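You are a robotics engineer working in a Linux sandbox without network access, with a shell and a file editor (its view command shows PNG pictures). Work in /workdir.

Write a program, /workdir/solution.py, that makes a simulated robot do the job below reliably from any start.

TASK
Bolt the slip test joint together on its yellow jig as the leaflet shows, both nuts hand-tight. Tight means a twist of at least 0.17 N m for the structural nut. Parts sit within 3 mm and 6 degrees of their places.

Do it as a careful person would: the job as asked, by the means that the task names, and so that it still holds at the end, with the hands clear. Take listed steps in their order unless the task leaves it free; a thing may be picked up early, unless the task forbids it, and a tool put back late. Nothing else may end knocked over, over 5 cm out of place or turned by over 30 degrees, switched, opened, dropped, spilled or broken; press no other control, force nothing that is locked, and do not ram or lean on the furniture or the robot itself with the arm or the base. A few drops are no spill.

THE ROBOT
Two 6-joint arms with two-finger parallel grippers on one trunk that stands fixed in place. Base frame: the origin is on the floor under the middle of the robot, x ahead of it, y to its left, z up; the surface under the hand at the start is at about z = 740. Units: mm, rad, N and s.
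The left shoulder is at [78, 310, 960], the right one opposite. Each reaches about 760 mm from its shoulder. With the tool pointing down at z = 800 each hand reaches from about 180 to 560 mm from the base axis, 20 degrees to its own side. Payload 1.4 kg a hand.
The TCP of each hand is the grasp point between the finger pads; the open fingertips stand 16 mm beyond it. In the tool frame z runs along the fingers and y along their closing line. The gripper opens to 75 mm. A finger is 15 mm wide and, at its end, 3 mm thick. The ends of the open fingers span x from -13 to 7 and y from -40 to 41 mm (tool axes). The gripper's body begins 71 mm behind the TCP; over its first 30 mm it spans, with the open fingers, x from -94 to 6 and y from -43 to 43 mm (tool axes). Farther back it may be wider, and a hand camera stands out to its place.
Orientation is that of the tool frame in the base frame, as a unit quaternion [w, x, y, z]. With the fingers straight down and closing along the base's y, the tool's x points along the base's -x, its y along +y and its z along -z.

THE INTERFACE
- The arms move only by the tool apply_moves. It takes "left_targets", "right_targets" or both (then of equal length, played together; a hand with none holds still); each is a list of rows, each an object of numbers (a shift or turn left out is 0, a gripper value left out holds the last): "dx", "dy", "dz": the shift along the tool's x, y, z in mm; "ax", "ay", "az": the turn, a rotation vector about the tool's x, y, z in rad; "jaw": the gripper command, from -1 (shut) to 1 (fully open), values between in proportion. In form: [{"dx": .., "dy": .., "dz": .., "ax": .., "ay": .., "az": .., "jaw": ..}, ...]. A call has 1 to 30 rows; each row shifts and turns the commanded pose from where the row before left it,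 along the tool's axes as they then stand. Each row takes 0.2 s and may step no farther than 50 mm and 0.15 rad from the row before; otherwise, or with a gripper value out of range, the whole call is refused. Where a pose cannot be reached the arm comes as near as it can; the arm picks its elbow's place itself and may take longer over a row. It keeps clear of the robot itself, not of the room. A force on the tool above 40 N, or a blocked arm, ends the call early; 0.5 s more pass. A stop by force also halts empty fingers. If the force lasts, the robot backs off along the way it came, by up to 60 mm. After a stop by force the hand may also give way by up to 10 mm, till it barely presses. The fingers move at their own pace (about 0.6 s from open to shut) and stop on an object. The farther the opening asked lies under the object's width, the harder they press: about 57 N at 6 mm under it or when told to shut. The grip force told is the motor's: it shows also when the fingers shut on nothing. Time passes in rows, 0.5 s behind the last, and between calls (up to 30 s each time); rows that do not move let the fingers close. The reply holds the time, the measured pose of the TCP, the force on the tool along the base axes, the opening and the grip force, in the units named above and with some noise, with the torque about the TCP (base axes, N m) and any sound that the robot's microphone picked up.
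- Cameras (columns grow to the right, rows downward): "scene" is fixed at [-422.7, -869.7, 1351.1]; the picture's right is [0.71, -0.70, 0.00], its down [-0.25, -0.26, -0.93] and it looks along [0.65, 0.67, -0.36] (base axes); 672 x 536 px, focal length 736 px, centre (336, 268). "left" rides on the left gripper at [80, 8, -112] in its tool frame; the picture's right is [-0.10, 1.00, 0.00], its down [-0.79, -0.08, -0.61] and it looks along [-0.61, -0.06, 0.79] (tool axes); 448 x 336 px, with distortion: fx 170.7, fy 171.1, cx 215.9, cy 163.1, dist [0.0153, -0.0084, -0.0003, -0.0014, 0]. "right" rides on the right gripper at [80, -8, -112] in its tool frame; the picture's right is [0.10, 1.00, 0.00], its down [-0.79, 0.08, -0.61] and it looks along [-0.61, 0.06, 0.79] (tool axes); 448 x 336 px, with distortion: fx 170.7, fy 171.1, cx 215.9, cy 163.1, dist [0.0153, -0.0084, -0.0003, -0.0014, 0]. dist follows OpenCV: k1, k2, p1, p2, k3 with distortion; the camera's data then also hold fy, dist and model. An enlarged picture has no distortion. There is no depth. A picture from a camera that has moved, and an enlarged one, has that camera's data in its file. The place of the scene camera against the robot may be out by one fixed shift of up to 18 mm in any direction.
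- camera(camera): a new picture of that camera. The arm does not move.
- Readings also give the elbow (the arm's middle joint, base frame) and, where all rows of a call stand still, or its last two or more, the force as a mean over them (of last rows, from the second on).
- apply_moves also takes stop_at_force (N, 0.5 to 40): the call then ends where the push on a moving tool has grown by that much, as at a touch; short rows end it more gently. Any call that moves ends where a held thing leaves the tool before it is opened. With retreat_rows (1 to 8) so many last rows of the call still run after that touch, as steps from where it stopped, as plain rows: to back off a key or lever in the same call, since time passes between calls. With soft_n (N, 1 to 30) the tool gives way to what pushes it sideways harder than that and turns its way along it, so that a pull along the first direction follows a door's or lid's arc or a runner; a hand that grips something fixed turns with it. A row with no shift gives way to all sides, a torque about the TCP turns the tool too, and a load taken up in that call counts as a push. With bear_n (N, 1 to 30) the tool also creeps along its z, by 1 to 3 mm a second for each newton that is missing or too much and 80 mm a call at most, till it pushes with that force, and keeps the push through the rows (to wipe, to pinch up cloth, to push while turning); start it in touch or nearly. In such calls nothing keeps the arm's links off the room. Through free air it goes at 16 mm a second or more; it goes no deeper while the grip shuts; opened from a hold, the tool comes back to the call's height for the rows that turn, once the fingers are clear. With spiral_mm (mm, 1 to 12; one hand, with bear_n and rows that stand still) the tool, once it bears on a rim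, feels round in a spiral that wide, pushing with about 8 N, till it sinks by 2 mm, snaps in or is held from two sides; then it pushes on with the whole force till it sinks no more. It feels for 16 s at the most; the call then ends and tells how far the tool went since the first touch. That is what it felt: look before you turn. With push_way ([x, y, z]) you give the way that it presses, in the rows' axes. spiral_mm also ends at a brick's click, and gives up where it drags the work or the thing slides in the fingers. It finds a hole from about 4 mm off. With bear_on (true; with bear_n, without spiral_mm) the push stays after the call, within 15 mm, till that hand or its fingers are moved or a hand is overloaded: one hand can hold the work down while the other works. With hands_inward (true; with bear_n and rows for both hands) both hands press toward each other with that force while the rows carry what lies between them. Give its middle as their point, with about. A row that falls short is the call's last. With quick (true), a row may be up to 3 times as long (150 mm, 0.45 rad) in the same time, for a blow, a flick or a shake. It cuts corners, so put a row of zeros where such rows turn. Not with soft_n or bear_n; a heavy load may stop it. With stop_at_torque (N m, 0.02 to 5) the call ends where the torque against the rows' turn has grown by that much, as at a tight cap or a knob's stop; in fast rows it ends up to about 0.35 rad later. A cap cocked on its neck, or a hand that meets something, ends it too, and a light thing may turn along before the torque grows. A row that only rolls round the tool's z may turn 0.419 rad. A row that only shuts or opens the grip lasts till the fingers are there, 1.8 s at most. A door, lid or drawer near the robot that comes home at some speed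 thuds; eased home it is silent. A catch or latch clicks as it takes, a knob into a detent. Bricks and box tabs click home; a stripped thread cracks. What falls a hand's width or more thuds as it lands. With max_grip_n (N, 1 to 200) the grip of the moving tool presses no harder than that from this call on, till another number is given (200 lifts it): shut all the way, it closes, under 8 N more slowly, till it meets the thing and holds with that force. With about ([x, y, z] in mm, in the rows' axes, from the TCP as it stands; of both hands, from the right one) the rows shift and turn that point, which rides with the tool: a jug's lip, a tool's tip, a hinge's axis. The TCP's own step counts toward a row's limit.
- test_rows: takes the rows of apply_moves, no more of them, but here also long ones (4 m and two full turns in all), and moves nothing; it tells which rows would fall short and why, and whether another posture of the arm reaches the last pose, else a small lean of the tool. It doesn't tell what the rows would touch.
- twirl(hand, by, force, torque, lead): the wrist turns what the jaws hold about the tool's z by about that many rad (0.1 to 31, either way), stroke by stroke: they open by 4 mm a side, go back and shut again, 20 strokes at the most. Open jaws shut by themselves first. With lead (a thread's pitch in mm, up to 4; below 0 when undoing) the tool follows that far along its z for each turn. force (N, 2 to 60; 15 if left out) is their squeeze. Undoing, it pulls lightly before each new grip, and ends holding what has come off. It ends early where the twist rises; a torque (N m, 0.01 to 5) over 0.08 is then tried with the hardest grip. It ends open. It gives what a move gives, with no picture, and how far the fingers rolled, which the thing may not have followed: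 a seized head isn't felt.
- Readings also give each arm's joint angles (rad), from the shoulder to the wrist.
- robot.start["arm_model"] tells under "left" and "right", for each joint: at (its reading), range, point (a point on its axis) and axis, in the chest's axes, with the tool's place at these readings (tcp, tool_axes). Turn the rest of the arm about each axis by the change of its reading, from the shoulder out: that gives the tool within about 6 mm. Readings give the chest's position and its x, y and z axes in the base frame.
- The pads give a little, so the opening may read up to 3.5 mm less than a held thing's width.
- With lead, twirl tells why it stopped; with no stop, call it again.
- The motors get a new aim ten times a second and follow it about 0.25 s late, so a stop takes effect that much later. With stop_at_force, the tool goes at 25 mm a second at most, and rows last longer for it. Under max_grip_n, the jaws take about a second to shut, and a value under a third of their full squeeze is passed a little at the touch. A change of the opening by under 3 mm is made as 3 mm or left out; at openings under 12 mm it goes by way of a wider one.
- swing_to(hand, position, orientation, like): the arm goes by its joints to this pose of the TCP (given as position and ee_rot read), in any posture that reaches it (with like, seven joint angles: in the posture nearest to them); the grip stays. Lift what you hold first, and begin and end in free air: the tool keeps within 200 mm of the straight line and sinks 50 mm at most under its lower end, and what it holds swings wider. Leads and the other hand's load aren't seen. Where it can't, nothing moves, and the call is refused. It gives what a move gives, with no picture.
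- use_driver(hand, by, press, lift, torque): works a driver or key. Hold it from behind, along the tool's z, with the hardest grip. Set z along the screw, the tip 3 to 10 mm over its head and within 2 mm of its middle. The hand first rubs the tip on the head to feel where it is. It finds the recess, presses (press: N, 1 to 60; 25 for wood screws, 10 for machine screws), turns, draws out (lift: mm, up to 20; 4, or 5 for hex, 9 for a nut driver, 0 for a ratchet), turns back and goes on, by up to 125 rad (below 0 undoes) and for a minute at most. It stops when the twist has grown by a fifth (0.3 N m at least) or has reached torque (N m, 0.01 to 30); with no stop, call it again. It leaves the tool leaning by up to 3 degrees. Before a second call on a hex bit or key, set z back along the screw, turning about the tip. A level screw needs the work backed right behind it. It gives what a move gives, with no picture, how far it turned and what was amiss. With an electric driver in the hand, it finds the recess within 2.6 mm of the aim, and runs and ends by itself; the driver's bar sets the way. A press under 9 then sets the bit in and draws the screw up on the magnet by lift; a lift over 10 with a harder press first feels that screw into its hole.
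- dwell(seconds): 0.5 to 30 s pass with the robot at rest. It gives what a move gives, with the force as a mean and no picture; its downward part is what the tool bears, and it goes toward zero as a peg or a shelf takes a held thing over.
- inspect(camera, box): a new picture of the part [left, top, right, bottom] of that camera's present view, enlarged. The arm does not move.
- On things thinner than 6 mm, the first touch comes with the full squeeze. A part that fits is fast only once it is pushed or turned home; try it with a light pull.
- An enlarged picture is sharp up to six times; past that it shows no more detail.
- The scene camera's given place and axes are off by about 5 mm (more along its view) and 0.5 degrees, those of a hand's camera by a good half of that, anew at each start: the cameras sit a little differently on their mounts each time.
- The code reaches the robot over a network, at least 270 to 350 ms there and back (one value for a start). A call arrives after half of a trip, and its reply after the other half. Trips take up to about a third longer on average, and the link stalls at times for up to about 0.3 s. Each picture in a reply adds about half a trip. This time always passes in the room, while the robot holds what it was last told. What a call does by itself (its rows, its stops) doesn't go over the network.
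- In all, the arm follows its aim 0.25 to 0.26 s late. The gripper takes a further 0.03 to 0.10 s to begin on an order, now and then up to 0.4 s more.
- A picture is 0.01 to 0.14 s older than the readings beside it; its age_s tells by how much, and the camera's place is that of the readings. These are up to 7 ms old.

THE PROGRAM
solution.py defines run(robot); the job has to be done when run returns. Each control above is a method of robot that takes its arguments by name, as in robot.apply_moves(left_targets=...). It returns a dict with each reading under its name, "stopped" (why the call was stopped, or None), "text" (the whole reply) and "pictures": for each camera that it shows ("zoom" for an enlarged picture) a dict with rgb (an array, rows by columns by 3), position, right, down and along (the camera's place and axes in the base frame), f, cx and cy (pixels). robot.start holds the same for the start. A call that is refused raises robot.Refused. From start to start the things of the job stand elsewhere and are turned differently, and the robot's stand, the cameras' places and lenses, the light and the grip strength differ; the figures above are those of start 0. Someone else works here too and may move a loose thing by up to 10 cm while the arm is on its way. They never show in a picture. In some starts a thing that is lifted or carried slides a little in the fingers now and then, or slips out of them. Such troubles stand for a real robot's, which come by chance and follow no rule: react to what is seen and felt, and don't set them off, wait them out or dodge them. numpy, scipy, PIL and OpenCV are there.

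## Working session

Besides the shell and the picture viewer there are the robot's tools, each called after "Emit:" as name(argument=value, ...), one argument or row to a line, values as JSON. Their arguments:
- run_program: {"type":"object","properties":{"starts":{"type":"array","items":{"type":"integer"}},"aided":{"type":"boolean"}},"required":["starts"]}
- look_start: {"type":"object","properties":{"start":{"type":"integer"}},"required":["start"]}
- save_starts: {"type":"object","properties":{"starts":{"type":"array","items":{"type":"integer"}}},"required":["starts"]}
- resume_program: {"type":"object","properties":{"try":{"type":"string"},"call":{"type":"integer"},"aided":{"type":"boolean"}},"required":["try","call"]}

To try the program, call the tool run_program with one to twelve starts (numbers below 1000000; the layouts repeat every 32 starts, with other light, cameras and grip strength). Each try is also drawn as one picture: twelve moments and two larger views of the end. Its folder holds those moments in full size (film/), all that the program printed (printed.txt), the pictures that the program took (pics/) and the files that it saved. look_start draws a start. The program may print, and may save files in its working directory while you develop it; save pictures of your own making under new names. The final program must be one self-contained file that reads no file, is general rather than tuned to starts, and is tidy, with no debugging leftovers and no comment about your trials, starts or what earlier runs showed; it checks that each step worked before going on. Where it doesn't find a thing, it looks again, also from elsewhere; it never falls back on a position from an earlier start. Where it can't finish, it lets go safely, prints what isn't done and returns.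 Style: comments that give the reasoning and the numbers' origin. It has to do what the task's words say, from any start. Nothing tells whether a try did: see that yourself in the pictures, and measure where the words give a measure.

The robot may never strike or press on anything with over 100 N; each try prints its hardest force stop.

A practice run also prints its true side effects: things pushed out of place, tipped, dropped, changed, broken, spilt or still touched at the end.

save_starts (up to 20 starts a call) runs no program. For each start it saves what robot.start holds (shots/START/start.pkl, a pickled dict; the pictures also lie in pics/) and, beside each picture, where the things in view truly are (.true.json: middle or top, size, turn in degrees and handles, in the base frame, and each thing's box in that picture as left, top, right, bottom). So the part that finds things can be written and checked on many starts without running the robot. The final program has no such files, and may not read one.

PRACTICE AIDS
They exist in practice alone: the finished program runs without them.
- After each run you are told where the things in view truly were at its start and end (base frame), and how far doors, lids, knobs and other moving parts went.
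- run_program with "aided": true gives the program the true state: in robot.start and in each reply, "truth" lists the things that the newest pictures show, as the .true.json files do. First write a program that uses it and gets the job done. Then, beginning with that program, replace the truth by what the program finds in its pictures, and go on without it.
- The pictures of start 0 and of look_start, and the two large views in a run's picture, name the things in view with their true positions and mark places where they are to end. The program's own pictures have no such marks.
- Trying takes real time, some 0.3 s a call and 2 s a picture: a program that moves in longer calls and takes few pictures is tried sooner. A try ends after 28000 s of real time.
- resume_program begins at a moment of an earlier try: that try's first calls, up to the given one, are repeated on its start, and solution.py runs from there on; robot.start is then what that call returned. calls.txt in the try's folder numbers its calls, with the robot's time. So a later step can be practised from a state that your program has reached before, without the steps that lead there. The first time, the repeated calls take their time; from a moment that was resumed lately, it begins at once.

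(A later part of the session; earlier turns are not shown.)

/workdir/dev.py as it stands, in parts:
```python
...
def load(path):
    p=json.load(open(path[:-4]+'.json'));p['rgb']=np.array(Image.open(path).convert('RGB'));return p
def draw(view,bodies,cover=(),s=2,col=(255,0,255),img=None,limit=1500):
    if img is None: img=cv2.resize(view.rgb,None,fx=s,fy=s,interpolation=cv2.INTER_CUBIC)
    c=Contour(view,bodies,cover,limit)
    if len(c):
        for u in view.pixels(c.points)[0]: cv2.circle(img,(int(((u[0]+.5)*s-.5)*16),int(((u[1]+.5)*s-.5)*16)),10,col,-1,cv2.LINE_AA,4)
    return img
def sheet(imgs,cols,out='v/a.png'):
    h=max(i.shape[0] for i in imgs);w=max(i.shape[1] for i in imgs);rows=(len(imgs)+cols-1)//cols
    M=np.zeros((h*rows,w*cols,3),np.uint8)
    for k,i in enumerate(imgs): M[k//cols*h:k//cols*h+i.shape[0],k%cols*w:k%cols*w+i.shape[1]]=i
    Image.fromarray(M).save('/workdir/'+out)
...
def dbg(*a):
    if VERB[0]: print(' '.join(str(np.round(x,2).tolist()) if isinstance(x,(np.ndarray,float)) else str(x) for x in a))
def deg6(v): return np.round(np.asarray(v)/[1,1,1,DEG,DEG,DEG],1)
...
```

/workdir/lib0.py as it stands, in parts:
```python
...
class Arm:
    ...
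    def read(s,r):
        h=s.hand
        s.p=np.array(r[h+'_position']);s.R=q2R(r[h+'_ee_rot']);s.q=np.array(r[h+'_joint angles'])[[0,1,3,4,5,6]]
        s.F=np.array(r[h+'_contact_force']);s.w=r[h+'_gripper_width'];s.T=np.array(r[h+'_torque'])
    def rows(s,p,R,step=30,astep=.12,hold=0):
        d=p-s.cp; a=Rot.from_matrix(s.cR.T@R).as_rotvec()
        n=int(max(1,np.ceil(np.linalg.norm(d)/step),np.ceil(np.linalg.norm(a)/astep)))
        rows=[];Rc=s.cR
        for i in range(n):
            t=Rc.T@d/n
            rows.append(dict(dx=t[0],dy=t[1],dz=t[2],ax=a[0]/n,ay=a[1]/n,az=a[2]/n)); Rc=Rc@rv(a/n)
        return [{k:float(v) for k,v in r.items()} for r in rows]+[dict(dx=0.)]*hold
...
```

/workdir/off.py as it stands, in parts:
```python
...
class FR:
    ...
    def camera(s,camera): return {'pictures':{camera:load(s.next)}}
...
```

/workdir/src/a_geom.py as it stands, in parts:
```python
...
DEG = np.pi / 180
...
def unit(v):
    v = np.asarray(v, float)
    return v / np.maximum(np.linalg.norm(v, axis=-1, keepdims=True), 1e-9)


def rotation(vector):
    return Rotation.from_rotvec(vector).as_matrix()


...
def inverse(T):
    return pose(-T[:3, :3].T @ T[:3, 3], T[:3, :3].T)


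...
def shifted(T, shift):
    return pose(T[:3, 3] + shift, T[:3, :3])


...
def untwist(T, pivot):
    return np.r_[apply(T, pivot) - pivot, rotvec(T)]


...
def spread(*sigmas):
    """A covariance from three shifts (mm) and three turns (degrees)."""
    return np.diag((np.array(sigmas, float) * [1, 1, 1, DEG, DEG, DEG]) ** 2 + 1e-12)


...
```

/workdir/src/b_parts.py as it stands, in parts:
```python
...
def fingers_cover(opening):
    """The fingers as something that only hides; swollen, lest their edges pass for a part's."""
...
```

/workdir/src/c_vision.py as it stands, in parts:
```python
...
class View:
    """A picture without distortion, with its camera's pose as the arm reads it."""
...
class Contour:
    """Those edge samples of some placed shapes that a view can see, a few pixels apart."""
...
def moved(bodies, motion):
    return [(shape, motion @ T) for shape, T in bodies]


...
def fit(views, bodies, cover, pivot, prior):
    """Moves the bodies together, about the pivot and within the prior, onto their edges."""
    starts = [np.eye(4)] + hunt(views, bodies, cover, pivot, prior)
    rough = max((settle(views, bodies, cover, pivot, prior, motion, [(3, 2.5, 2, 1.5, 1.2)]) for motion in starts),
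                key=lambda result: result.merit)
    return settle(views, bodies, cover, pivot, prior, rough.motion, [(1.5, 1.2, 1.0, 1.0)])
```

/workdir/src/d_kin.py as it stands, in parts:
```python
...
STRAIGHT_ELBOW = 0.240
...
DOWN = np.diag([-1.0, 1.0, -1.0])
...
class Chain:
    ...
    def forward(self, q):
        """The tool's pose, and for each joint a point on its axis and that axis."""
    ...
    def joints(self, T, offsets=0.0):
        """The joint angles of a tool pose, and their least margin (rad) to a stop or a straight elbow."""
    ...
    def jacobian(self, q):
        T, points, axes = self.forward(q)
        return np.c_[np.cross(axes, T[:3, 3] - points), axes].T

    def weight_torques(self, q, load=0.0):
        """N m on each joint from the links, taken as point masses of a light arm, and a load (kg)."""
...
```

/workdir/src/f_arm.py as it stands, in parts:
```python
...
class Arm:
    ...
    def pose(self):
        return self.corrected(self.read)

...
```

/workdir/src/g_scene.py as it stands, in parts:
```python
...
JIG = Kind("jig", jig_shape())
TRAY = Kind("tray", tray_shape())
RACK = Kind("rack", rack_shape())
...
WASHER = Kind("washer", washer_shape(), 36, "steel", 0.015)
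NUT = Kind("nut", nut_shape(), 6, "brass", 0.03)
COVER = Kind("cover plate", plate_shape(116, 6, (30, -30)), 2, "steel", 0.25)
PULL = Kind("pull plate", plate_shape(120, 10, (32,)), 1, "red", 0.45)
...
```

```bash
cd /workdir; cat > t32.py <<'E'
from dev import *
L=pickle.load(open(f'runs/010_start0/rec.pkl','rb'));side='right'
for i in range(192,204):
    n,kw,r=L[i]
    if n=='apply_moves': print(i,n,np.array(r[side+'_position']),r[side+'_joint angles'],r[side+'_contact_force'])
    else:
        p=list(r['pictures'].values())[0];print(i,n,list(r.keys())[:8],np.array(p['position']),p.get('age_s'))
print(sorted(os.listdir('runs/010_start0/pics'))[-12:])
print([t for t in L[202][2]['truth'] if 'cover' in t['name']][:1])
E
python t32.py; tail -14 runs/010_start0/calls.txt
```

```text
192 apply_moves [439.1 153.4 825.4] [0.803, 1.108, 0.0, 0.813, 0.73, 1.145, -0.71] [-0.9, -1.3, 0.6]
193 camera ['stopped', 'text', 'taken', 'truth', 'pictures'] [450.4  23.4 867.3] 0.136
194 inspect ['stopped', 'text', '3.44 times; it has an f, cx and cy of its own', 'truth', 'pictures'] [450.4  23.4 867.3] 0.142
195 apply_moves [437.4 182.3 783. ] [0.834, 1.293, 0.0, 0.62, 0.721, 1.138, -0.7] [2.5, 0.6, 0.2]
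196 inspect ['stopped', 'text', '3.55 times; it has an f, cx and cy of its own', 'truth', 'pictures'] [452.1  51.7 822.4] 0.126
197 apply_moves [437.5 184.  776.9] [0.836, 1.354, 0.0, 0.517, 0.775, 1.138, -0.689] [9.9, 9.7, -3.7]
198 apply_moves [440.  188.8 785.8] [0.838, 1.353, 0.0, 0.494, 0.777, 1.14, -0.691] [5.7, 5.2, -0.3]
199 inspect ['stopped', 'text', '3.38 times; it has an f, cx and cy of its own', 'truth', 'pictures'] [454.5  58.3 824.9] 0.136
200 apply_moves [441.3 187.2 782.1] [0.834, 1.428, 0.0, 0.351, 0.862, 1.138, -0.682] [-3.9, -5.3, 0.0]
201 apply_moves [448.6 197.  797.5] [0.836, 1.431, 0.0, 0.302, 0.85, 1.136, -0.682] [-0.3, -0.9, 2.1]
202 inspect ['stopped', 'text', '3.01 times; it has an f, cx and cy of its own', 'truth', 'pictures'] [460.1  64.3 831.4] 0.116
203 apply_moves [447.3 195.7 795.1] [0.836, 1.433, 0.0, 0.307, 0.853, 1.136, -0.682] [0.0, -0.4, 2.1]
['224_zoom.json', '224_zoom.png', '227_right.json', '227_right.png', '228_zoom.json', '228_zoom.png', '230_zoom.json', '230_zoom.png', '233_zoom.json', '233_zoom.png', '236_zoom.json', '236_zoom.png']
[{'name': 'cover plate', 'centre': [425.0, 186.0, 761.0], 'size': [116.0, 50.0, 6.0], 'yaw': -91.0, 'tilt': 0, 'foot_top_z': [758.0, 764.0]}]
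190 343.4 s apply_moves
191 343.7 s inspect
192 349.6 s apply_moves
193 349.9 s camera
194 350.4 s inspect
195 352.8 s apply_moves
196 353.1 s inspect
197 354.6 s apply_moves
198 355.6 s apply_moves
199 355.9 s inspect
200 357.9 s apply_moves
201 358.9 s apply_moves
202 359.3 s inspect
203 360.8 s apply_moves
```

```bash
cd /workdir; cat > t32.py <<'E'
from dev import *
P=pose([425,186,758],-1*DEG);out=[]
for f in ('228','230','233','236'):
    v=View(load(f'runs/010_start0/pics/{f}_zoom.png'))
    best=None
    for d in ((5,10,0),(12,16,4),(16,22,6)):
        r=fit([v],[(COVER.shape,shifted(P,d))],[],P[:3,3]+d,spread(10,10,10,2,2,2))
        if best is None or r.quality>best[0].quality: best=(r,d)
    r,d=best;M=r.motion@shifted(P,d)@inverse(P)
    print(f,round(r.quality,2),'apparent plate offset',deg6(untwist(M,P[:3,3])),'sd',deg6(np.sqrt(np.diag(r.covariance))))
    out.append(draw(v,[(COVER.shape,M@P)],s=1))
sheet(out,4)
E
python t32.py
```

```text
228 0.89 apparent plate offset [10.8 -2.2 -4.3 -2.6 -1.5  4.4] sd [0.  0.1 0.1 0.1 0.1 0.1]
230 0.84 apparent plate offset [13.4  3.7 -2.6 -2.3 -1.6  4.3] sd [0.  0.1 0.1 0.  0.1 0.1]
233 0.85 apparent plate offset [17.5  7.4 -1.  -2.3 -1.7  4.2] sd [0.  0.1 0.1 0.  0.1 0.1]
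236 0.87 apparent plate offset [21.6  8.4 -2.  -2.4 -1.8  3.9] sd [0.  0.1 0.1 0.  0.1 0.1]
```

```bash
cd /workdir; cat > t33.py <<'E'
from dev import *
import re
for d in sys.argv[1:]:
    L=pickle.load(open(d+'/rec.pkl','rb'));q=None;Q={};prev={}
    for i,(n,kw,r) in enumerate(L):
        if n=='apply_moves':
            side='left' if 'left_targets' in kw else 'right';q=(side[0],np.delete(r[side+'_joint angles'],2))
        Q[i]=q
    ch=[];last=None
    for l in open(d+'/dbg.txt'):
        m=re.match(r'\s*(\d+)\s+\S+\s+measure (.*) q (\S+) n (\d+) (\[.*\]) chi (\S+)',l)
        if m and float(m[3])>.45 and int(m[4])>40:
            ch.append(float(m[6]));i=int(m[1])
            if ch[-1]>3.8: print(d[-3:],i,m[2],m[3],m[4],m[5],m[6],Q[i])
    print(d,len(ch),np.percentile(ch,[50,75,90]))
E
python t33.py runs/010_start{0,4,7,16} | cut -c1-150
```

```text
rt0 5 jig 0.77 472 [-26.8, 9.3, -5.5, -0.7, 1.2, -0.8] 4.65 ('r', array([-0.  ,  0.24,  1.69,  1.02,  1.62, -0.  ]))
rt0 45 jig 0.8 629 [1.3, 5.0, -0.9, 0.6, 0.7, 0.3] 3.89 ('r', array([ 0.5 ,  1.04,  0.9 ,  0.77,  1.43, -0.43]))
rt0 48 jig 0.86 583 [1.0, -1.7, 0.1, 0.0, 0.2, -0.2] 4.8 ('r', array([ 0.49,  1.09,  0.91,  0.71,  1.4 , -0.44]))
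rt0 52 jig 0.86 575 [0.9, -1.1, 0.5, 0.0, 0.1, -0.2] 4.33 ('r', array([ 0.49,  1.09,  0.9 ,  0.71,  1.4 , -0.44]))
rt0 59 jig 0.85 583 [-0.9, 1.6, -0.4, -0.1, 0.0, -0.0] 5.28 ('r', array([ 0.49,  1.13,  0.88,  0.7 ,  1.41, -0.41]))
rt0 62 jig 0.75 536 [1.6, -1.6, 1.1, 0.2, -0.0, -0.0] 4.77 ('r', array([ 0.48,  0.98,  0.94,  0.78,  1.41, -0.41]))
rt0 79 jig 0.72 578 [-3.6, 0.9, -1.7, -0.1, 0.2, 0.1] 4.01 ('r', array([0.12, 0.18, 1.84, 0.56, 1.68, 0.  ]))
rt0 80 tray 0.88 163 [1.4, 0.1, 1.3, -0.1, -0.5, 0.1] 4.53 ('r', array([0.12, 0.18, 1.84, 0.56, 1.68, 0.  ]))
rt0 111 bolt 0.64 387 [-0.0, 2.7, -0.8, 0.4, -0.2, 0.9] 4.74 ('l', array([0.44, 0.91, 1.34, 0.88, 1.02, 1.56]))
rt0 124 jig 0.74 521 [1.5, 1.8, 0.2, -0.1, 0.3, 0.1] 5.55 ('l', array([ 0.7 ,  0.87,  1.65, -0.47,  1.71,  0.03]))
rt0 156 jig 0.73 512 [-1.1, 1.0, 0.3, 0.1, 0.0, 0.3] 4.06 ('r', array([ 0.5 ,  1.01,  0.86,  0.81,  1.48, -0.28]))
rt0 156 bolt 0.77 271 [-1.1, 1.4, 1.3, -0.6, 0.5, -0.4] 4.44 ('r', array([ 0.5 ,  1.01,  0.86,  0.81,  1.48, -0.28]))
rt0 170 washer 0.88 413 [0.3, 2.8, -0.4, -0.1, -0.2, 1.2] 4.76 ('r', array([ 0.01,  0.78,  1.6 ,  0.31,  1.64, -0.04]))
rt0 179 bolt 0.74 274 [-2.5, 1.3, 0.4, -0.8, 0.4, 1.2] 5.09 ('r', array([ 0.43,  0.88,  1.1 ,  0.7 ,  1.63, -0.04]))
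rt0 181 bolt 0.73 303 [-1.2, 1.1, 0.2, -0.2, 0.3, 0.6] 3.81 ('r', array([ 0.43,  0.9 ,  1.18,  0.61,  1.63, -0.02]))
rt0 194 cover plate 0.89 556 [-2.4, 4.6, 4.0, 0.5, 0.2, 0.4] 5.13 ('r', array([ 0.8 ,  1.11,  0.81,  0.73,  1.15, -0.71]))
rt0 196 cover plate 0.84 544 [2.0, 3.9, 1.3, 0.3, 0.2, 0.0] 6.07 ('r', array([ 0.83,  1.29,  0.62,  0.72,  1.14, -0.7 ]))
rt0 202 cover plate 0.87 560 [3.5, 2.5, -0.5, 0.0, 0.1, -0.2] 5.4 ('r', array([ 0.84,  1.43,  0.3 ,  0.85,  1.14, -0.68]))
runs/010_start0 138 [1.84 2.56 4.14]
runs/010_start4 79 [0.8  1.1  2.08]
rt7 74 bolt 0.77 448 [0.8, 1.0, 0.8, -0.1, 0.1, 0.0] 4.47 ('l', array([0.27, 1.19, 0.83, 0.62, 1.62, 0.09]))
rt7 92 jig 0.86 583 [1.6, 1.8, 1.1, -0.1, 0.0, 0.1] 5.04 ('l', array([ 0.48,  0.84,  1.2 ,  0.59,  1.46, -0.18]))
rt7 148 jig 0.69 462 [-0.6, 1.6, 1.3, 0.2, -0.1, 0.2] 4.13 ('r', array([0.6 , 0.91, 1.11, 0.53, 1.59, 0.09]))
runs/010_start7 190 [1.16 1.94 2.87]
t16 64 bolt 0.64 459 [0.3, -1.5, -0.2, -0.2, 0.1, 0.0] 4.35 ('r', array([-0.05,  0.44,  2.21,  0.15,  1.19, -0.75]))
runs/010_start16 84 [1.06 1.83 2.82]
```

```bash
cd /workdir; cat >> dev.py <<'E'
def run_log(d):
    """the calls of a try; picture calls get r['file']"""
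    L=pickle.load(open(d+'/rec.pkl','rb'));fs=[f for f in sorted(glob.glob(d+'/pics/*.png'),key=lambda f:int(os.path.basename(f).split('_')[0])) if '/000_' not in f]
    pc=[r for n,kw,r in L[1:] if n in('camera','inspect')]
    for r,f in zip(pc,fs[len(fs)-len(pc):]): r['file']=f
    return L
def read_of(r,side):
    w,x,y,z=r[side+'_ee_rot'];return pose(r[side+'_position'],Rotation.from_quat([x,y,z,w]).as_matrix())
E
cat > t34.py <<'E'
from dev import *
d,side=sys.argv[1:3];L=run_log(d);C=Chain(L[0][2],side)
ck=pickle.load(open(d+'/ck0.pkl','rb'));A=[a for a in ck['arms'] if a['side']==side][0]
jy=[t for r in L for t in r[2].get('truth',[]) if 'jig' in t['name']][0]['centre'][1];J=pose([550,jy,740])
corr=np.eye(4);rows=[];q=None
for i,(n,kw,r) in enumerate(L):
    if n=='apply_moves' and side+'_targets' in kw:
        qp=q;q=C.joints(read_of(r,side))[0];op=r[side+'_gripper_width']
    if 'file' in r and kw['camera']==side:
        v=View(load(r['file']));read=v.camera@inverse(A['stated_mount']);v.camera=read@A['mount']
        c=Contour(v,[(JIG.shape,J)],[(fingers_cover(op),read)])
        if len(c)<300: continue
        best=max((fit([v],[(JIG.shape,T0@J)],[(fingers_cover(op),read)],J[:3,3],P) for T0,P in((corr,spread(6,6,6,1,1,1)),)),key=lambda f:f.quality);M=best.motion@corr
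        if best.quality<.6:
            best=fit([v],[(JIG.shape,J)],[(fingers_cover(op),read)],J[:3,3],spread(18,18,10,3,3,3));M=best.motion
        if best.quality<.6: continue
        corr=M;true=inverse(M)@read;qt=C.joints(true)[0]
        rows.append((i,q,qp,read,true))
        print(i,'%.2f'%best.quality,q,'dq',np.round((q-(qp if qp is not None else q))/DEG,1),'err',np.round((qt-q)/DEG,2),flush=True)
pickle.dump(rows,open(f'/tmp/rows_{os.path.basename(d)}_{side}.pkl','wb'))
E
python t34.py runs/010_start0 right
```

```text
2 0.88 [-0.52  0.44  1.38  1.12  1.46 -0.51] dq [0. 0. 0. 0. 0. 0.] err [-0.1  -3.5   4.61 -4.4   1.74 -6.18]
3 0.77 [-0.52  0.44  1.38  1.12  1.46 -0.51] dq [0. 0. 0. 0. 0. 0.] err [ 0.06 -3.05  3.85 -3.86  1.89 -6.02]
5 0.77 [0.   0.24 1.69 1.02 1.52 0.  ] dq [ 30.1 -11.8  17.6  -5.9   3.3  29.3] err [ 1.79 -1.14  0.57 -2.08  2.61 -4.28]
7 0.85 [0.   0.24 1.69 1.02 1.52 0.  ] dq [ 30.1 -11.8  17.6  -5.9   3.3  29.3] err [ 1.62 -3.28  3.48 -3.97  2.34 -4.57]
9 0.74 [0.01 0.16 1.86 0.59 1.54 0.1 ] dq [  0.4  -4.7   9.7 -24.7   1.1   5.5] err [ 1.2  -3.24  2.45 -2.61  2.08 -4.92]
11 0.82 [0.01 0.16 1.86 0.59 1.54 0.1 ] dq [  0.4  -4.7   9.7 -24.7   1.1   5.5] err [ 1.4  -3.4   2.99 -3.28  2.42 -4.72]
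13 0.75 [-0.57  0.43  1.49  0.74  1.22 -0.39] dq [-33.5  15.6 -21.3   8.9 -18.4 -28.1] err [-0.19 -2.69  3.12 -3.05  1.61 -6.22]
45 0.79 [-0.5   1.04  0.9   0.77  1.71  0.43] dq [ -9.8  45.7 -73.5   5.8  38.4  92.8] err [ 0.26 -6.29 11.96 -9.38  0.94 -5.59]
46 0.85 [-0.5   1.04  0.9   0.77  1.71  0.43] dq [ -9.8  45.7 -73.5   5.8  38.4  92.8] err [ 0.2  -6.39 12.22 -9.64  0.82 -5.55]
48 0.81 [-0.49  1.08  0.91  0.71  1.74  0.44] dq [ 0.2  2.4  1.  -3.3  1.9  0.3] err [ 0.04 -6.08 11.8  -9.33  0.98 -5.48]
52 0.81 [-0.49  1.09  0.91  0.71  1.75  0.44] dq [ 0.1 -0.4  1.1 -0.5  0.   0. ] err [-0.   -5.91 11.8  -9.34  0.94 -5.46]
55 0.82 [-0.49  1.1   0.89  0.72  1.75  0.43] dq [ 0.1 -0.1  0.6 -0.3  0.1 -0. ] err [-0.01 -6.2  12.17 -9.56  0.88 -5.52]
57 0.81 [-0.49  1.12  0.9   0.69  1.75  0.43] dq [ 0.1  1.4  0.4 -1.5 -0.1  0. ] err [ 0.   -6.19 12.18 -9.68  0.9  -5.52]
59 0.81 [-0.49  1.13  0.88  0.7   1.73  0.41] dq [-0.4  0.6 -1.   0.5 -0.7 -1.3] err [ 0.31 -6.3  12.33 -9.62  1.21 -5.33]
62 0.67 [-0.48  0.98  0.94  0.78  1.74  0.41] dq [ 0.7 -8.5  3.3  5.2  0.1  0.1] err [-0.23 -5.88 11.22 -9.    0.64 -5.75]
70 0.67 [-0.13  0.18  1.83  0.57  1.45 -0.02] dq [ -2.2 -54.5  58.5  -0.7   0.3  -0.5] err [ 1.39 -3.07  2.88 -3.26  2.62 -4.95]
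79 0.70 [-0.12  0.18  1.84  0.56  1.46 -0.  ] dq [ -2.  -54.3  57.9  -1.3   0.5  -0.1] err [ 1.34 -3.41  3.36 -3.39  2.5  -4.88]
101 0.69 [-0.48  0.29  2.38 -0.18  1.88  0.47] dq [-22.3 -43.3  75.8 -30.2  24.6  26. ] err [-0.88 -2.67  6.21 -8.78 -0.96 -5.69]
155 0.69 [-0.5   1.01  0.86  0.81  1.67  0.28] dq [-23.2  30.  -58.5  23.8  -9.3 -20.2] err [ 0.12 -6.4  11.95 -9.02  1.21 -5.59]
156 0.62 [-0.5   1.01  0.86  0.81  1.67  0.28] dq [-23.2  30.  -58.5  23.8  -9.3 -20.2] err [-0.02 -6.33 11.99 -9.06  0.52 -5.85]
158 0.66 [-0.51  1.03  0.92  0.73  1.64  0.27] dq [-0.7  1.2  3.3 -4.7 -1.5 -0.6] err [ 0.18 -5.85 10.91 -8.42  0.97 -5.7 ]
160 0.65 [-0.51  1.05  0.94  0.69  1.64  0.27] dq [ 0.   0.9  1.5 -2.2 -0.  -0.2] err [ 0.13 -5.6  10.6  -8.32  0.93 -5.69]
162 0.61 [-0.51  1.09  1.01  0.58  1.64  0.27] dq [ 0.   2.4  3.8 -6.3 -0.  -0.1] err [ 0.09 -5.12  9.9  -8.14  0.95 -5.6 ]
167 0.69 [-0.01  0.62  1.66  0.4   1.52  0.07] dq [ 28.2 -18.   34.3 -16.2  -6.8 -11.5] err [ 1.05 -3.58  4.39 -4.21  1.88 -4.78]
178 0.68 [-0.43  0.88  1.1   0.71  1.51  0.04] dq [-23.3  14.1 -32.1  18.4   0.4  -0.4] err [ 0.39 -4.64  8.1  -6.8   1.7  -5.48]
179 0.65 [-0.43  0.88  1.1   0.71  1.51  0.04] dq [-23.3  14.1 -32.1  18.4   0.4  -0.4] err [ 0.15 -4.93  8.57 -7.09  1.11 -5.81]
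181 0.65 [-0.43  0.9   1.18  0.61  1.51  0.02] dq [-0.4  1.   4.3 -5.5 -0.1 -0.7] err [ 0.38 -4.57  8.07 -6.96  1.31 -5.57]
184 0.63 [-0.44  0.9   1.18  0.61  1.51  0.03] dq [ 0.1  0.  -0.5  0.1  0.2  0. ] err [ 0.25 -4.6   8.32 -7.21  1.21 -5.66]
186 0.65 [-0.44  0.91  1.21  0.57  1.51  0.03] dq [ 0.   0.6  1.6 -2.2  0.   0. ] err [ 0.22 -4.43  7.93 -7.01  1.17 -5.71]
```

```bash
cd /workdir; cat > t34.py <<'E'
"""true tool poses from pictures of things whose true place is known"""
from dev import *
d,side=sys.argv[1:3];L=run_log(d);C=Chain(L[0][2],side)
ck=pickle.load(open(d+'/ck0.pkl','rb'));A=[a for a in ck['arms'] if a['side']==side][0]
KN={'slip joint jig':(JIG,22),'bolt board':(TRAY,10),'plate board':(RACK,9),'cover plate':(COVER,3),'pull plate':(PULL,5),'hardened washer':(WASHER,2),'structural nut':(NUT,6.5)}
def bodies(tr):
    out=[]
    for t in tr:
        if t['name'] in KN:
            k,h=KN[t['name']];c=np.array(t['centre'])
            z={JIG:740,TRAY:740,RACK:740}.get(k,c[2]-h)
            if k in(WASHER,NUT,COVER,PULL) and (abs(c[2]-h-758)>.6 and k is not NUT or t['tilt']): continue
            out.append((k.shape,pose([c[0],c[1],z],(t['yaw']+90)*DEG)))
    return out
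corr=np.eye(4);rows=[];q=None
for i,(n,kw,r) in enumerate(L):
    if n=='apply_moves' and side+'_targets' in kw:
        qp=q;q=C.joints(read_of(r,side))[0];op=r[side+'_gripper_width'];gf=r[side+'_gripper_force']
    if 'file' in r and kw['camera']==side:
        v=View(load(r['file']));read=v.camera@inverse(A['stated_mount']);v.camera=read@A['mount'];B=bodies(r['truth'])
        if not B: continue
        cov=[(fingers_cover(op),read)];c=Contour(v,moved(B,corr),cov)
        if len(c)<250: continue
        best=fit([v],moved(B,corr),cov,read[:3,3],spread(6,6,6,1,1,1));M=best.motion@corr
        if best.quality<.62:
            best=fit([v],B,cov,read[:3,3],spread(14,14,10,3,3,3));M=best.motion
        if best.quality<.62: continue
        corr=M;true=inverse(M)@read
        rows.append((i,q,qp,read,true,best.covariance,gf))
        if len(sys.argv)>3: print(i,'%.2f'%best.quality,q,'err',deg6(untwist(true@inverse(read),read[:3,3])),flush=True)
print(d,side,len(rows))
pickle.dump((C,rows),open(f'/tmp/rows_{os.path.basename(d)}_{side}.pkl','wb'))
E
(python t34.py runs/010_start0 right v | awk 'NR%2==0' ; python t34.py runs/010_start7 right;python t34.py runs/010_start16 right) & (python t34.py runs/010_start7 left; python t34.py runs/010_start0 left; python t34.py runs/010_start4 right;python t34.py runs/010_start4 left;  python t34.py runs/010_start16 left); wait
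```

```text
runs/010_start7 left 27
runs/010_start0 left 13
3 0.73 [-0.52  0.44  1.38  1.12  1.46 -0.51] err [-3.9  7.9  2.5  4.9 -2.  -5.4]
6 0.81 [0.   0.24 1.69 1.02 1.52 0.  ] err [-1.1 -0.7  3.   3.6 -4.5 -5.8]
9 0.70 [0.01 0.16 1.86 0.59 1.54 0.1 ] err [-1.7  1.   9.   4.7 -4.  -4.1]
11 0.79 [0.01 0.16 1.86 0.59 1.54 0.1 ] err [-1.2  1.   8.5  4.7 -4.  -4. ]
25 0.77 [-0.31  0.21  2.22  0.62  1.04 -1.15] err [ 2.8  3.2  1.2  5.  -5.8 -5.3]
31 0.81 [-0.26  0.36  2.25  0.44  1.04 -1.11] err [-0.8  3.8  5.4  5.5 -5.4 -4.4]
36 0.69 [-0.26  0.4   2.26  0.39  1.04 -1.11] err [-0.5  3.2  5.4  5.3 -5.5 -4.7]
45 0.77 [-0.5   1.04  0.9   0.77  1.71  0.43] err [-8.3 -0.3  3.9  4.4 -0.4 -4.9]
48 0.79 [-0.49  1.08  0.91  0.71  1.74  0.44] err [-9.7  1.4  3.6  4.3 -0.7 -4.5]
55 0.79 [-0.49  1.1   0.89  0.72  1.75  0.43] err [-9.7  1.5  3.5  4.3 -0.7 -4.4]
59 0.79 [-0.49  1.13  0.88  0.7   1.73  0.41] err [-8.8 -0.3  3.9  4.4 -0.8 -4.6]
64 0.95 [-0.09  1.1   0.89  0.51  1.46 -0.  ] err [-5.4 -0.1 10.1  5.5 -3.6 -3.5]
71 0.80 [-0.13  0.18  1.83  0.57  1.45 -0.02] err [-1.6  0.7  8.9  5.5 -3.7 -4.4]
80 0.77 [-0.12  0.18  1.84  0.56  1.46 -0.  ] err [-1.2  0.6  8.5  5.5 -3.7 -4.4]
138 0.72 [-0.09  0.47  1.88  0.42  1.82  0.64] err [-4.4 -1.8  8.4  3.5 -1.9 -5. ]
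141 0.63 [-0.12  0.62  1.87  0.26  1.82  0.6 ] err [-4.5 -1.9  8.7  3.4 -1.9 -4.6]
155 0.73 [-0.5   1.01  0.86  0.81  1.67  0.28] err [-9.2  1.6  4.4  5.  -0.4 -4.4]
160 0.63 [-0.51  1.05  0.94  0.69  1.64  0.27] err [-8.4  1.4  3.7  4.8 -1.1 -4.5]
168 0.87 [-0.01  0.62  1.66  0.4   1.52  0.07] err [-1.4  1.   8.4  4.5 -3.7 -4.5]
172 0.76 [-0.02  0.81  1.61  0.27  1.5   0.04] err [-1.8 -1.9  8.4  4.7 -3.8 -4.4]
179 0.65 [-0.43  0.88  1.1   0.71  1.51  0.04] err [-6.4  2.9  4.9  5.3 -1.9 -4.5]
184 0.63 [-0.44  0.9   1.18  0.61  1.51  0.03] err [-5.9  2.8  4.1  5.3 -1.9 -4.4]
193 0.81 [-0.8   1.11  0.81  0.73  2.    0.71] err [-12.1  -1.    2.9   2.5   1.5  -4.5]
196 0.83 [-0.84  1.29  0.62  0.72  2.    0.7 ] err [-14.   -5.7   2.8   2.3   1.6  -4.3]
202 0.87 [-0.84  1.42  0.33  0.84  2.    0.68] err [-21.  -11.2   2.4   2.4   1.8  -3.9]
runs/010_start4 right 22
runs/010_start4 left 11
runs/010_start16 left 7
runs/010_start7 right 42
runs/010_start16 right 32
```

```bash
cd /workdir; cat > t35.py <<'E'
from dev import *
from scipy.optimize import minimize
from scipy.linalg import cho_factor,cho_solve
D=[]
for f in sorted(glob.glob('/tmp/rows_0*.pkl')):
    try: C,rows=pickle.load(open(f,'rb'))
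    except Exception: continue
    if len(rows)<10: continue
    F={};y=[];Q=[];N=[]
    for i,q,qp,read,true,cov,gf in rows:
        J=C.jacobian(q);T,P,A=C.forward(q);R=read[:3,:3];Z=np.zeros((3,3));I=np.eye(3)
        rad=unit(P[3]-P[1]);b=q[2]-STRAIGHT_ELBOW;sg=np.clip((q-(qp if qp is not None else q))/(.15*DEG),-1,1)
        Jo=J.copy();Jo[:3]=0;tq=C.weight_torques(q)
        col=lambda v:np.r_[v,0,0,0][:,None]
        f_={'off1':J[:,:1]*DEG,'off23':J[:,1:3]*DEG,'off45':J[:,3:5]*DEG,'off6':J[:,5:]*DEG,'ori123':Jo[:,:3]*DEG,'ori456':Jo[:,3:]*DEG,'sag23':(J*tq)[:,1:3]*DEG*.1,'sagw':(J*tq)[:,3:]*DEG,
            'sagori':(Jo*tq)[:,3:]*DEG,'trot':np.r_[Z,R]*DEG,'tshift':np.r_[R,Z],'bshift':np.r_[I,Z],'brot':np.r_[Z,I]*DEG,
            'len':np.c_[col(unit(P[2]-P[1])),col(unit(P[3]-P[2]))],'rad1':col(rad*np.exp(-b/.3))*5,'rad2':col(rad*np.exp(-b/.8))*5,
            'bl1':(J*sg)[:,:1]*DEG*.1,'bl234':(J*sg)[:,1:4]*DEG*.1,'bl56':(J*sg)[:,4:]*DEG*.1}
        for k,v in f_.items(): F.setdefault(k,[]).append(v)
        y.append(untwist(true@inverse(read),read[:3,3]));Q.append(q);N.append((cov,J))
    S=np.tile([1,1,1,1/DEG,1/DEG,1/DEG],len(y))
    K={k:(lambda X:X@X.T)(np.vstack(v)*S[:,None]) for k,v in F.items()}
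    Q=np.array(Q);d2=((Q[:,None]-Q[None])**2).sum(2);n=len(y)
    pos,rot=np.diag([1,1,1,0,0,0.]),np.diag([0,0,0,.04,.04,.04])
    for nm,l in(('L',.8),('S',.3)): K['gp'+nm+'pos']=np.kron(np.exp(-.5*d2/l**2),pos);K['gp'+nm+'rot']=np.kron(np.exp(-.5*d2/l**2),rot)
    K['wpos']=np.kron(np.eye(n),pos);K['wrot']=np.kron(np.eye(n),rot)
    for nm,sl in(('wq1',slice(0,1)),('wq234',slice(1,4)),('wq56',slice(4,6))): K[nm]=block_diag(*[J[:,sl]@J[:,sl].T*(.1*DEG)**2 for c,J in N])*np.outer(S,S)
    N0=block_diag(*[c for c,J in N])*np.outer(S,S)+np.eye(6*n)*1e-4
    D.append((f,K,N0,np.concatenate(y)*S,F,S))
keys=list(D[0][1])
def nll(x,use):
    tot=0;g=np.zeros(len(x))
    for f,K,N0,y,_,_ in D:
        Cv=N0+sum(np.exp(2*v)*K[k] for k,v in zip(use,x));c=cho_factor(Cv);a=cho_solve(c,y);W=cho_solve(c,np.eye(len(y)))-np.outer(a,a)
        tot+=.5*y@a+np.log(np.diag(c[0])).sum();g+=[np.exp(2*v)*(W*K[k]).sum() for k,v in zip(use,x)]
    return tot,g
def go(use):
    r=minimize(nll,np.zeros(len(use)),args=(use,),jac=True,method='L-BFGS-B',bounds=[(-5,3)]*len(use))
    print('%.1f'%r.fun,' '.join('%s=%.2f'%(k,np.exp(v)) for k,v in zip(use,r.x) if v>-3.5),flush=True);return r
print([(d[0][10:-4],len(d[3])//6) for d in D])
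r=go(keys)
go('off1 off23 off45 off6 sag23 sagw trot tshift bshift gpLpos gpLrot gpSpos gpSrot wpos wrot'.split())
for f,K,N0,y,F,S in D:
    Cv=N0+sum(np.exp(2*v)*K[k] for k,v in zip(keys,r.x));a=np.linalg.solve(Cv,y)
    print(f[10:-4],' '.join(k+str(np.round(np.exp(2*v)*(np.vstack(F[k])*S[:,None]).T@a,1)).replace(' ',',').replace(',,',',') for k,v in zip(keys,r.x) if k in F and v>-1.2))
E
python t35.py
```

```text
[('010_start0_left', 13), ('010_start0_right', 50), ('010_start16_right', 32), ('010_start4_left', 11), ('010_start4_right', 22), ('010_start7_left', 27), ('010_start7_right', 42)]
-529.4 off45=1.49 off6=2.47 ori456=0.64 sag23=0.23 sagw=0.88 trot=0.32 tshift=0.49 bshift=5.14 brot=0.48 rad1=1.50 rad2=0.95 bl1=1.01 bl234=0.23 bl56=0.48 gpLpos=1.22 gpLrot=0.37 gpSpos=0.51 gpSrot=0.61 wpos=0.27 wrot=0.23 wq1=0.40 wq234=0.10
-354.7 off45=1.73 off6=2.64 sag23=0.25 sagw=0.47 trot=0.32 tshift=1.27 bshift=5.96 gpLpos=1.62 gpLrot=1.16 gpSpos=1.16 gpSrot=0.65 wpos=0.42 wrot=0.31
010_start0_left off45[0.3,0.3] off6[1.8] ori456[-0.2,-0.3,-0.2] sagw[,0.2,0.7,-0.,] trot[-0.,,0.1,0.,] tshift[-0.1,-0.2,-0.3] bshift[0.2,0.6,0.2] brot[,0.1,-0.3,0.4] rad1[0.1] rad2[0.4] bl1[-0.7] bl56[-0.,-0.4]
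010_start0_right off45[-3.6,1.,] off6[-5.3] ori456[-0.2,1.4,-0.3] sagw[0.3,1.6,0.1] trot[0.,0.7,0.1] tshift[,0.2,-0.,-0.2] bshift[-13.8,-7.4,,4.5] brot[-0.3,-0.9,-0.4] rad1[-2.1] rad2[-1.5] bl1[-1.2] bl56[-0.2,-0.3]
010_start16_right off45[-0.9,0.,] off6[2.6] ori456[,0.3,-0.2,0.1] sagw[,0.4,1.,-0.,] trot[-0.3,0.2,-0.,] tshift[-0.1,-0.,,0.,] bshift[-4.3,1.3,1.9] brot[,0.,-0.9,0.1] rad1[0.1] rad2[0.1] bl1[-0.9] bl56[-0.9,-0.2]
010_start4_left off45[-1.2,-1.2] off6[-0.1] ori456[-0.3,-0.5,0.,] sagw[0.4,0.4,0.,] trot[-0.1,-0.1,-0.,] tshift[-0.,,0.,-0.1] bshift[-4.,,2.4,1.6] brot[,0.3,-0.3,0.2] rad1[-0.2] rad2[-0.3] bl1[-1.1] bl56[-0.1,0.1]
010_start4_right off45[-2.2,0.9] off6[0.4] ori456[,0.1,0.2,-0.,] sagw[0.6,1.,0.,] trot[-0.,-0.1,0.,] tshift[-0.,-0.,-0.] bshift[-9.1,-2.5,2.7] brot[,0.2,-0.3,-0.1] rad1[-0.1] rad2[-0.1] bl1[-0.9] bl56[-0.6,0.1]
010_start7_left off45[,0.2,-0.2] off6[-0.2] ori456[,0.1,-0.2,-0.3] sagw[0.3,0.8,0.,] trot[,0.1,-0.1,0.1] tshift[,0.2,-0.3,-0.2] bshift[2.1,1.8,0.2] brot[,0.2,-0.6,0.1] rad1[-0.7] rad2[0.] bl1[-1.1] bl56[,0.,-0.2]
010_start7_right off45[,2.2,-0.8] off6[0.8] ori456[0.9,0.,0.4] sagw[,0.5,0.8,-0.,] trot[,0.2,-0.3,-0.1] tshift[-0.1,0.3,-0.1] bshift[,9.1,3.2,-0.4] brot[-0.1,-0.8,0.2] rad1[-0.4] rad2[-0.6] bl1[-0.9] bl56[-0.5,-0.,]
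```

```bash
cd /workdir; python - <<'E'
s=open('t35.py').read()
s=s.replace("        for k,v in f_.items()","""        for nm,qr in(('S',C.joints(read_of(pickle.load(open('runs/'+f[10:].rsplit('_',1)[0]+'/rec.pkl','rb'))[0][2],f[:-4].rsplit('_',1)[1]))[0] if i==rows[0][0] else None),('T',C.joints(pose([400,np.sign(C.base[1])*200,800],DOWN))[0])):
            if qr is not None: REF[nm]=C.jacobian(qr);REF[nm][3:]=0
            f_['offc'+nm]=(J-REF[nm])[:,3:]*DEG
        for k,v in f_.items()""").replace("D=[]","D=[];REF={}")
s=s.replace("go('off1 off23 off45 off6 sag23 sagw trot tshift bshift gpLpos gpLrot gpSpos gpSrot wpos wrot'.split())\n","")
open('t35.py','w').write(s)
E
python t35.py | cut -c1-330
```

```text
[('010_start0_left', 13), ('010_start0_right', 50), ('010_start16_right', 32), ('010_start4_left', 11), ('010_start4_right', 22), ('010_start7_left', 27), ('010_start7_right', 42)]
-561.0 off6=1.76 ori456=0.65 sag23=0.09 sagw=1.00 trot=0.31 brot=0.49 rad1=1.56 rad2=0.78 bl1=1.00 bl234=0.23 bl56=0.46 offcS=0.20 offcT=1.58 gpLpos=1.24 gpLrot=0.27 gpSpos=0.51 gpSrot=0.63 wpos=0.27 wrot=0.23 wq1=0.40 wq234=0.10
010_start0_left off6[0.5] ori456[-0.1,-0.3,-0.2] sagw[,0.3,0.9,-0.,] trot[-0.1,0.1,0.,] brot[,0.1,-0.3,0.4] rad1[0.] rad2[0.] bl1[-0.7] bl56[-0.,-0.4] offcT[0.2,0.2,1.2]
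010_start0_right off6[-3.3] ori456[,0.1,1.4,-0.3] sagw[0.4,1.9,0.2] trot[-0.,,0.7,0.1] brot[-0.3,-0.9,-0.4] rad1[-2.2] rad2[-1.4] bl1[-1.2] bl56[-0.2,-0.3] offcT[-3.7,0.8,-2.1]
010_start16_right off6[0.6] ori456[,0.5,-0.1,0.3] sagw[,0.4,1.1,-0.,] trot[-0.3,0.2,-0.1] brot[-0.,-0.9,0.1] rad1[0.] rad2[0.] bl1[-0.9] bl56[-0.9,-0.2] offcT[-0.9,-0.1,1.8]
010_start4_left off6[1.2] ori456[-0.1,-0.5,-0.2] sagw[0.4,0.6,0.,] trot[-0.1,-0.1,0.,] brot[,0.3,-0.3,0.2] rad1[-0.2] rad2[-0.] bl1[-1.] bl56[-0.1,0.1] offcT[-1.4,-1.3,-1.,]
010_start4_right off6[-0.7] ori456[0.3,0.2,0.1] sagw[0.6,1.2,0.,] trot[,0.,-0.1,-0.,] brot[,0.2,-0.3,-0.1] rad1[-0.] rad2[-0.] bl1[-0.8] bl56[-0.5,0.1] offcT[-2.4,0.8,0.9]
010_start7_left off6[-0.9] ori456[,0.1,-0.1,-0.4] sagw[0.3,1.,0.,] trot[,0.1,-0.1,0.1] brot[,0.2,-0.6,0.,] rad1[-0.8] rad2[0.3] bl1[-1.1] bl56[-0.,-0.2] offcT[,0.2,-0.4,0.9]
010_start7_right off6[1.2] ori456[0.9,0.1,0.4] sagw[,0.5,0.9,-0.,] trot[,0.2,-0.3,-0.1] brot[-0.1,-0.9,0.1] rad1[-0.7] rad2[-0.4] bl1[-0.9] bl56[-0.5,-0.1] offcT[,2.3,-0.7,-0.3]
```

```bash
cd /workdir
cat > t36.py <<'E'
from dev import *
import matplotlib
E
python -c "import matplotlib; print(matplotlib.__version__)"; cat > t36.py <<'E'
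from dev import *
def moves(d,side):
    L=pickle.load(open(d+'/rec.pkl','rb'));C=Chain(L[0][2],side);aim=read_of(L[0][2],side);q=C.joints(aim)[0];out=[];qc=q
    for i,(n,kw,r) in enumerate(L):
        if n=='apply_moves' and side+'_targets' in kw:
            cs=[]
            for row in kw[side+'_targets']:
                aim=aim@pose([row[k] for k in('dx','dy','dz')],rotation([row[k] for k in('ax','ay','az')]));cs.append(C.joints(aim)[0])
            qn=C.joints(read_of(r,side))[0]
            if r['stopped'] or any('out of reach' in k for k in r): break
            out.append(dict(i=i,q0=q,c0=qc,c=np.array(cs),q=qn,g=r[side+'_gripper_force']>5,tau=C.weight_torques(qn),J=C.jacobian(qn),jaw='jaw' in kw[side+'_targets'][0]));q=qn;qc=cs[-1]
    return out
if __name__=='__main__':
  for st,side in((16,'right'),(7,'right'),(7,'left'),(0,'right')):
    M=moves(f'runs/010_start{st}',side);print(st,side,len(M))
    for j in range(6):
        s=''
        for name,sel in(('big+',lambda m:m['c'][-1,j]-m['c'][max(-3,-len(m['c'])),j]>.3*DEG and m['q'][j]-m['q0'][j]>1*DEG),('big-',lambda m:m['c'][-1,j]-m['c'][max(-3,-len(m['c'])),j]<-.3*DEG and m['q'][j]-m['q0'][j]<-1*DEG),
                        ('sm+',lambda m:len(m['c'])==1 and m['q'][j]-m['q0'][j]>.08*DEG),('sm-',lambda m:len(m['c'])==1 and m['q'][j]-m['q0'][j]<-.08*DEG),('stuck',lambda m:len(m['c'])==1 and abs(m['q'][j]-m['q0'][j])<.08*DEG)):
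            v=np.array([m['c'][-1,j]-m['q'][j] for m in M if sel(m)])/DEG
            s+=' | %s n%2d %5.2f sd %4.2f'%(name,len(v),v.mean() if len(v) else 0,v.std() if len(v) else 0)
        print(' ',j+1,s)
E
python t36.py
```

```text
16 right 44
  1  | big+ n 5  0.19 sd 0.12 | big- n 6  0.02 sd 0.07 | sm+ n 6  0.05 sd 0.04 | sm- n 6  0.01 sd 0.12 | stuck n11  0.05 sd 0.04
  2  | big+ n10  0.03 sd 0.27 | big- n 8 -0.28 sd 0.12 | sm+ n 9 -0.03 sd 0.21 | sm- n 8 -0.19 sd 0.19 | stuck n 6 -0.30 sd 0.26
  3  | big+ n10  0.21 sd 0.30 | big- n 8  0.10 sd 0.50 | sm+ n11 -0.16 sd 0.63 | sm- n 9  0.16 sd 0.29 | stuck n 3 -0.08 sd 0.03
  4  | big+ n 8 -0.01 sd 0.36 | big- n13 -0.54 sd 0.25 | sm+ n 8 -0.34 sd 0.25 | sm- n13 -0.33 sd 0.53 | stuck n 2 -0.19 sd 0.37
  5  | big+ n 3  0.40 sd 0.10 | big- n 5 -0.33 sd 0.06 | sm+ n 7  0.12 sd 0.18 | sm- n 8  0.03 sd 0.24 | stuck n 8 -0.08 sd 0.23
  6  | big+ n 6  0.30 sd 0.16 | big- n 5 -0.31 sd 0.16 | sm+ n 7  0.13 sd 0.20 | sm- n 5 -0.25 sd 0.09 | stuck n11  0.09 sd 0.17
7 right 66
  1  | big+ n 9  0.15 sd 0.08 | big- n10  0.05 sd 0.10 | sm+ n 4  0.12 sd 0.07 | sm- n 5  0.15 sd 0.10 | stuck n13  0.10 sd 0.05
  2  | big+ n23  0.27 sd 0.20 | big- n17 -0.03 sd 0.23 | sm+ n 7  0.19 sd 0.15 | sm- n 5  0.24 sd 0.19 | stuck n10  0.38 sd 0.12
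  3  | big+ n20 -0.08 sd 0.38 | big- n13 -0.27 sd 0.42 | sm+ n 9 -0.65 sd 0.39 | sm- n11 -0.20 sd 0.48 | stuck n 2 -0.48 sd 0.05
  4  | big+ n19  0.22 sd 0.34 | big- n25 -0.30 sd 0.35 | sm+ n 9 -0.11 sd 0.46 | sm- n10  0.05 sd 0.40 | stuck n 3  0.05 sd 0.14
  5  | big+ n 7  0.31 sd 0.16 | big- n 7 -0.31 sd 0.10 | sm+ n 4  0.22 sd 0.14 | sm- n 5 -0.12 sd 0.17 | stuck n13  0.08 sd 0.25
  6  | big+ n11  0.17 sd 0.17 | big- n10 -0.21 sd 0.09 | sm+ n 5  0.03 sd 0.07 | sm- n 4 -0.01 sd 0.19 | stuck n13 -0.07 sd 0.13
7 left 49
  1  | big+ n 8 -0.01 sd 0.05 | big- n 5 -0.05 sd 0.12 | sm+ n 4 -0.04 sd 0.08 | sm- n 2 -0.01 sd 0.02 | stuck n15 -0.00 sd 0.04
  2  | big+ n12 -0.12 sd 0.46 | big- n 7 -0.24 sd 0.34 | sm+ n 8 -0.02 sd 0.37 | sm- n 5 -0.10 sd 0.31 | stuck n 8 -0.31 sd 0.28
  3  | big+ n11  0.04 sd 0.39 | big- n10  0.46 sd 0.69 | sm+ n 8 -0.05 sd 0.41 | sm- n12  0.21 sd 0.47 | stuck n 1 -0.07 sd 0.00
  4  | big+ n10  0.04 sd 0.26 | big- n15 -0.41 sd 0.42 | sm+ n 7 -0.43 sd 0.61 | sm- n 7 -0.23 sd 0.37 | stuck n 7 -0.09 sd 0.14
  5  | big+ n 4  0.03 sd 0.14 | big- n 5 -0.84 sd 0.47 | sm+ n10 -0.22 sd 0.50 | sm- n 3 -0.67 sd 0.35 | stuck n 8 -0.26 sd 0.33
  6  | big+ n 6  0.27 sd 0.10 | big- n 8 -0.28 sd 0.16 | sm+ n 7 -0.02 sd 0.24 | sm- n 7 -0.02 sd 0.19 | stuck n 7 -0.11 sd 0.29
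0 right 89
  1  | big+ n 8 -0.01 sd 0.16 | big- n13 -0.17 sd 0.11 | sm+ n 9 -0.10 sd 0.10 | sm- n10 -0.13 sd 0.11 | stuck n15 -0.05 sd 0.10
  2  | big+ n29 -0.42 sd 0.47 | big- n21 -0.57 sd 0.23 | sm+ n13 -0.15 sd 0.88 | sm- n12 -0.32 sd 1.07 | stuck n 9 -0.53 sd 0.16
  3  | big+ n24  0.24 sd 0.29 | big- n18  0.80 sd 0.77 | sm+ n13  0.45 sd 0.39 | sm- n18  0.04 sd 2.31 | stuck n 3  0.44 sd 0.22
  4  | big+ n19 -0.13 sd 0.93 | big- n27 -0.47 sd 0.49 | sm+ n13 -0.05 sd 0.87 | sm- n15 -0.04 sd 1.06 | stuck n 6 -0.42 sd 0.87
  5  | big+ n 7  0.32 sd 0.08 | big- n 9 -0.35 sd 0.17 | sm+ n 9  0.04 sd 0.22 | sm- n 6 -0.05 sd 0.23 | stuck n19  0.11 sd 0.17
  6  | big+ n 9  0.33 sd 0.14 | big- n10 -0.26 sd 0.17 | sm+ n 9  0.03 sd 0.14 | sm- n 9 -0.11 sd 0.26 | stuck n16 -0.13 sd 0.24Traceback (most recent call last):
  File "<string>", line 1, in <module>
    import matplotlib; print(matplotlib.__version__)
    ^^^^^^^^^^^^^^^^^
ModuleNotFoundError: No module named 'matplotlib'
```

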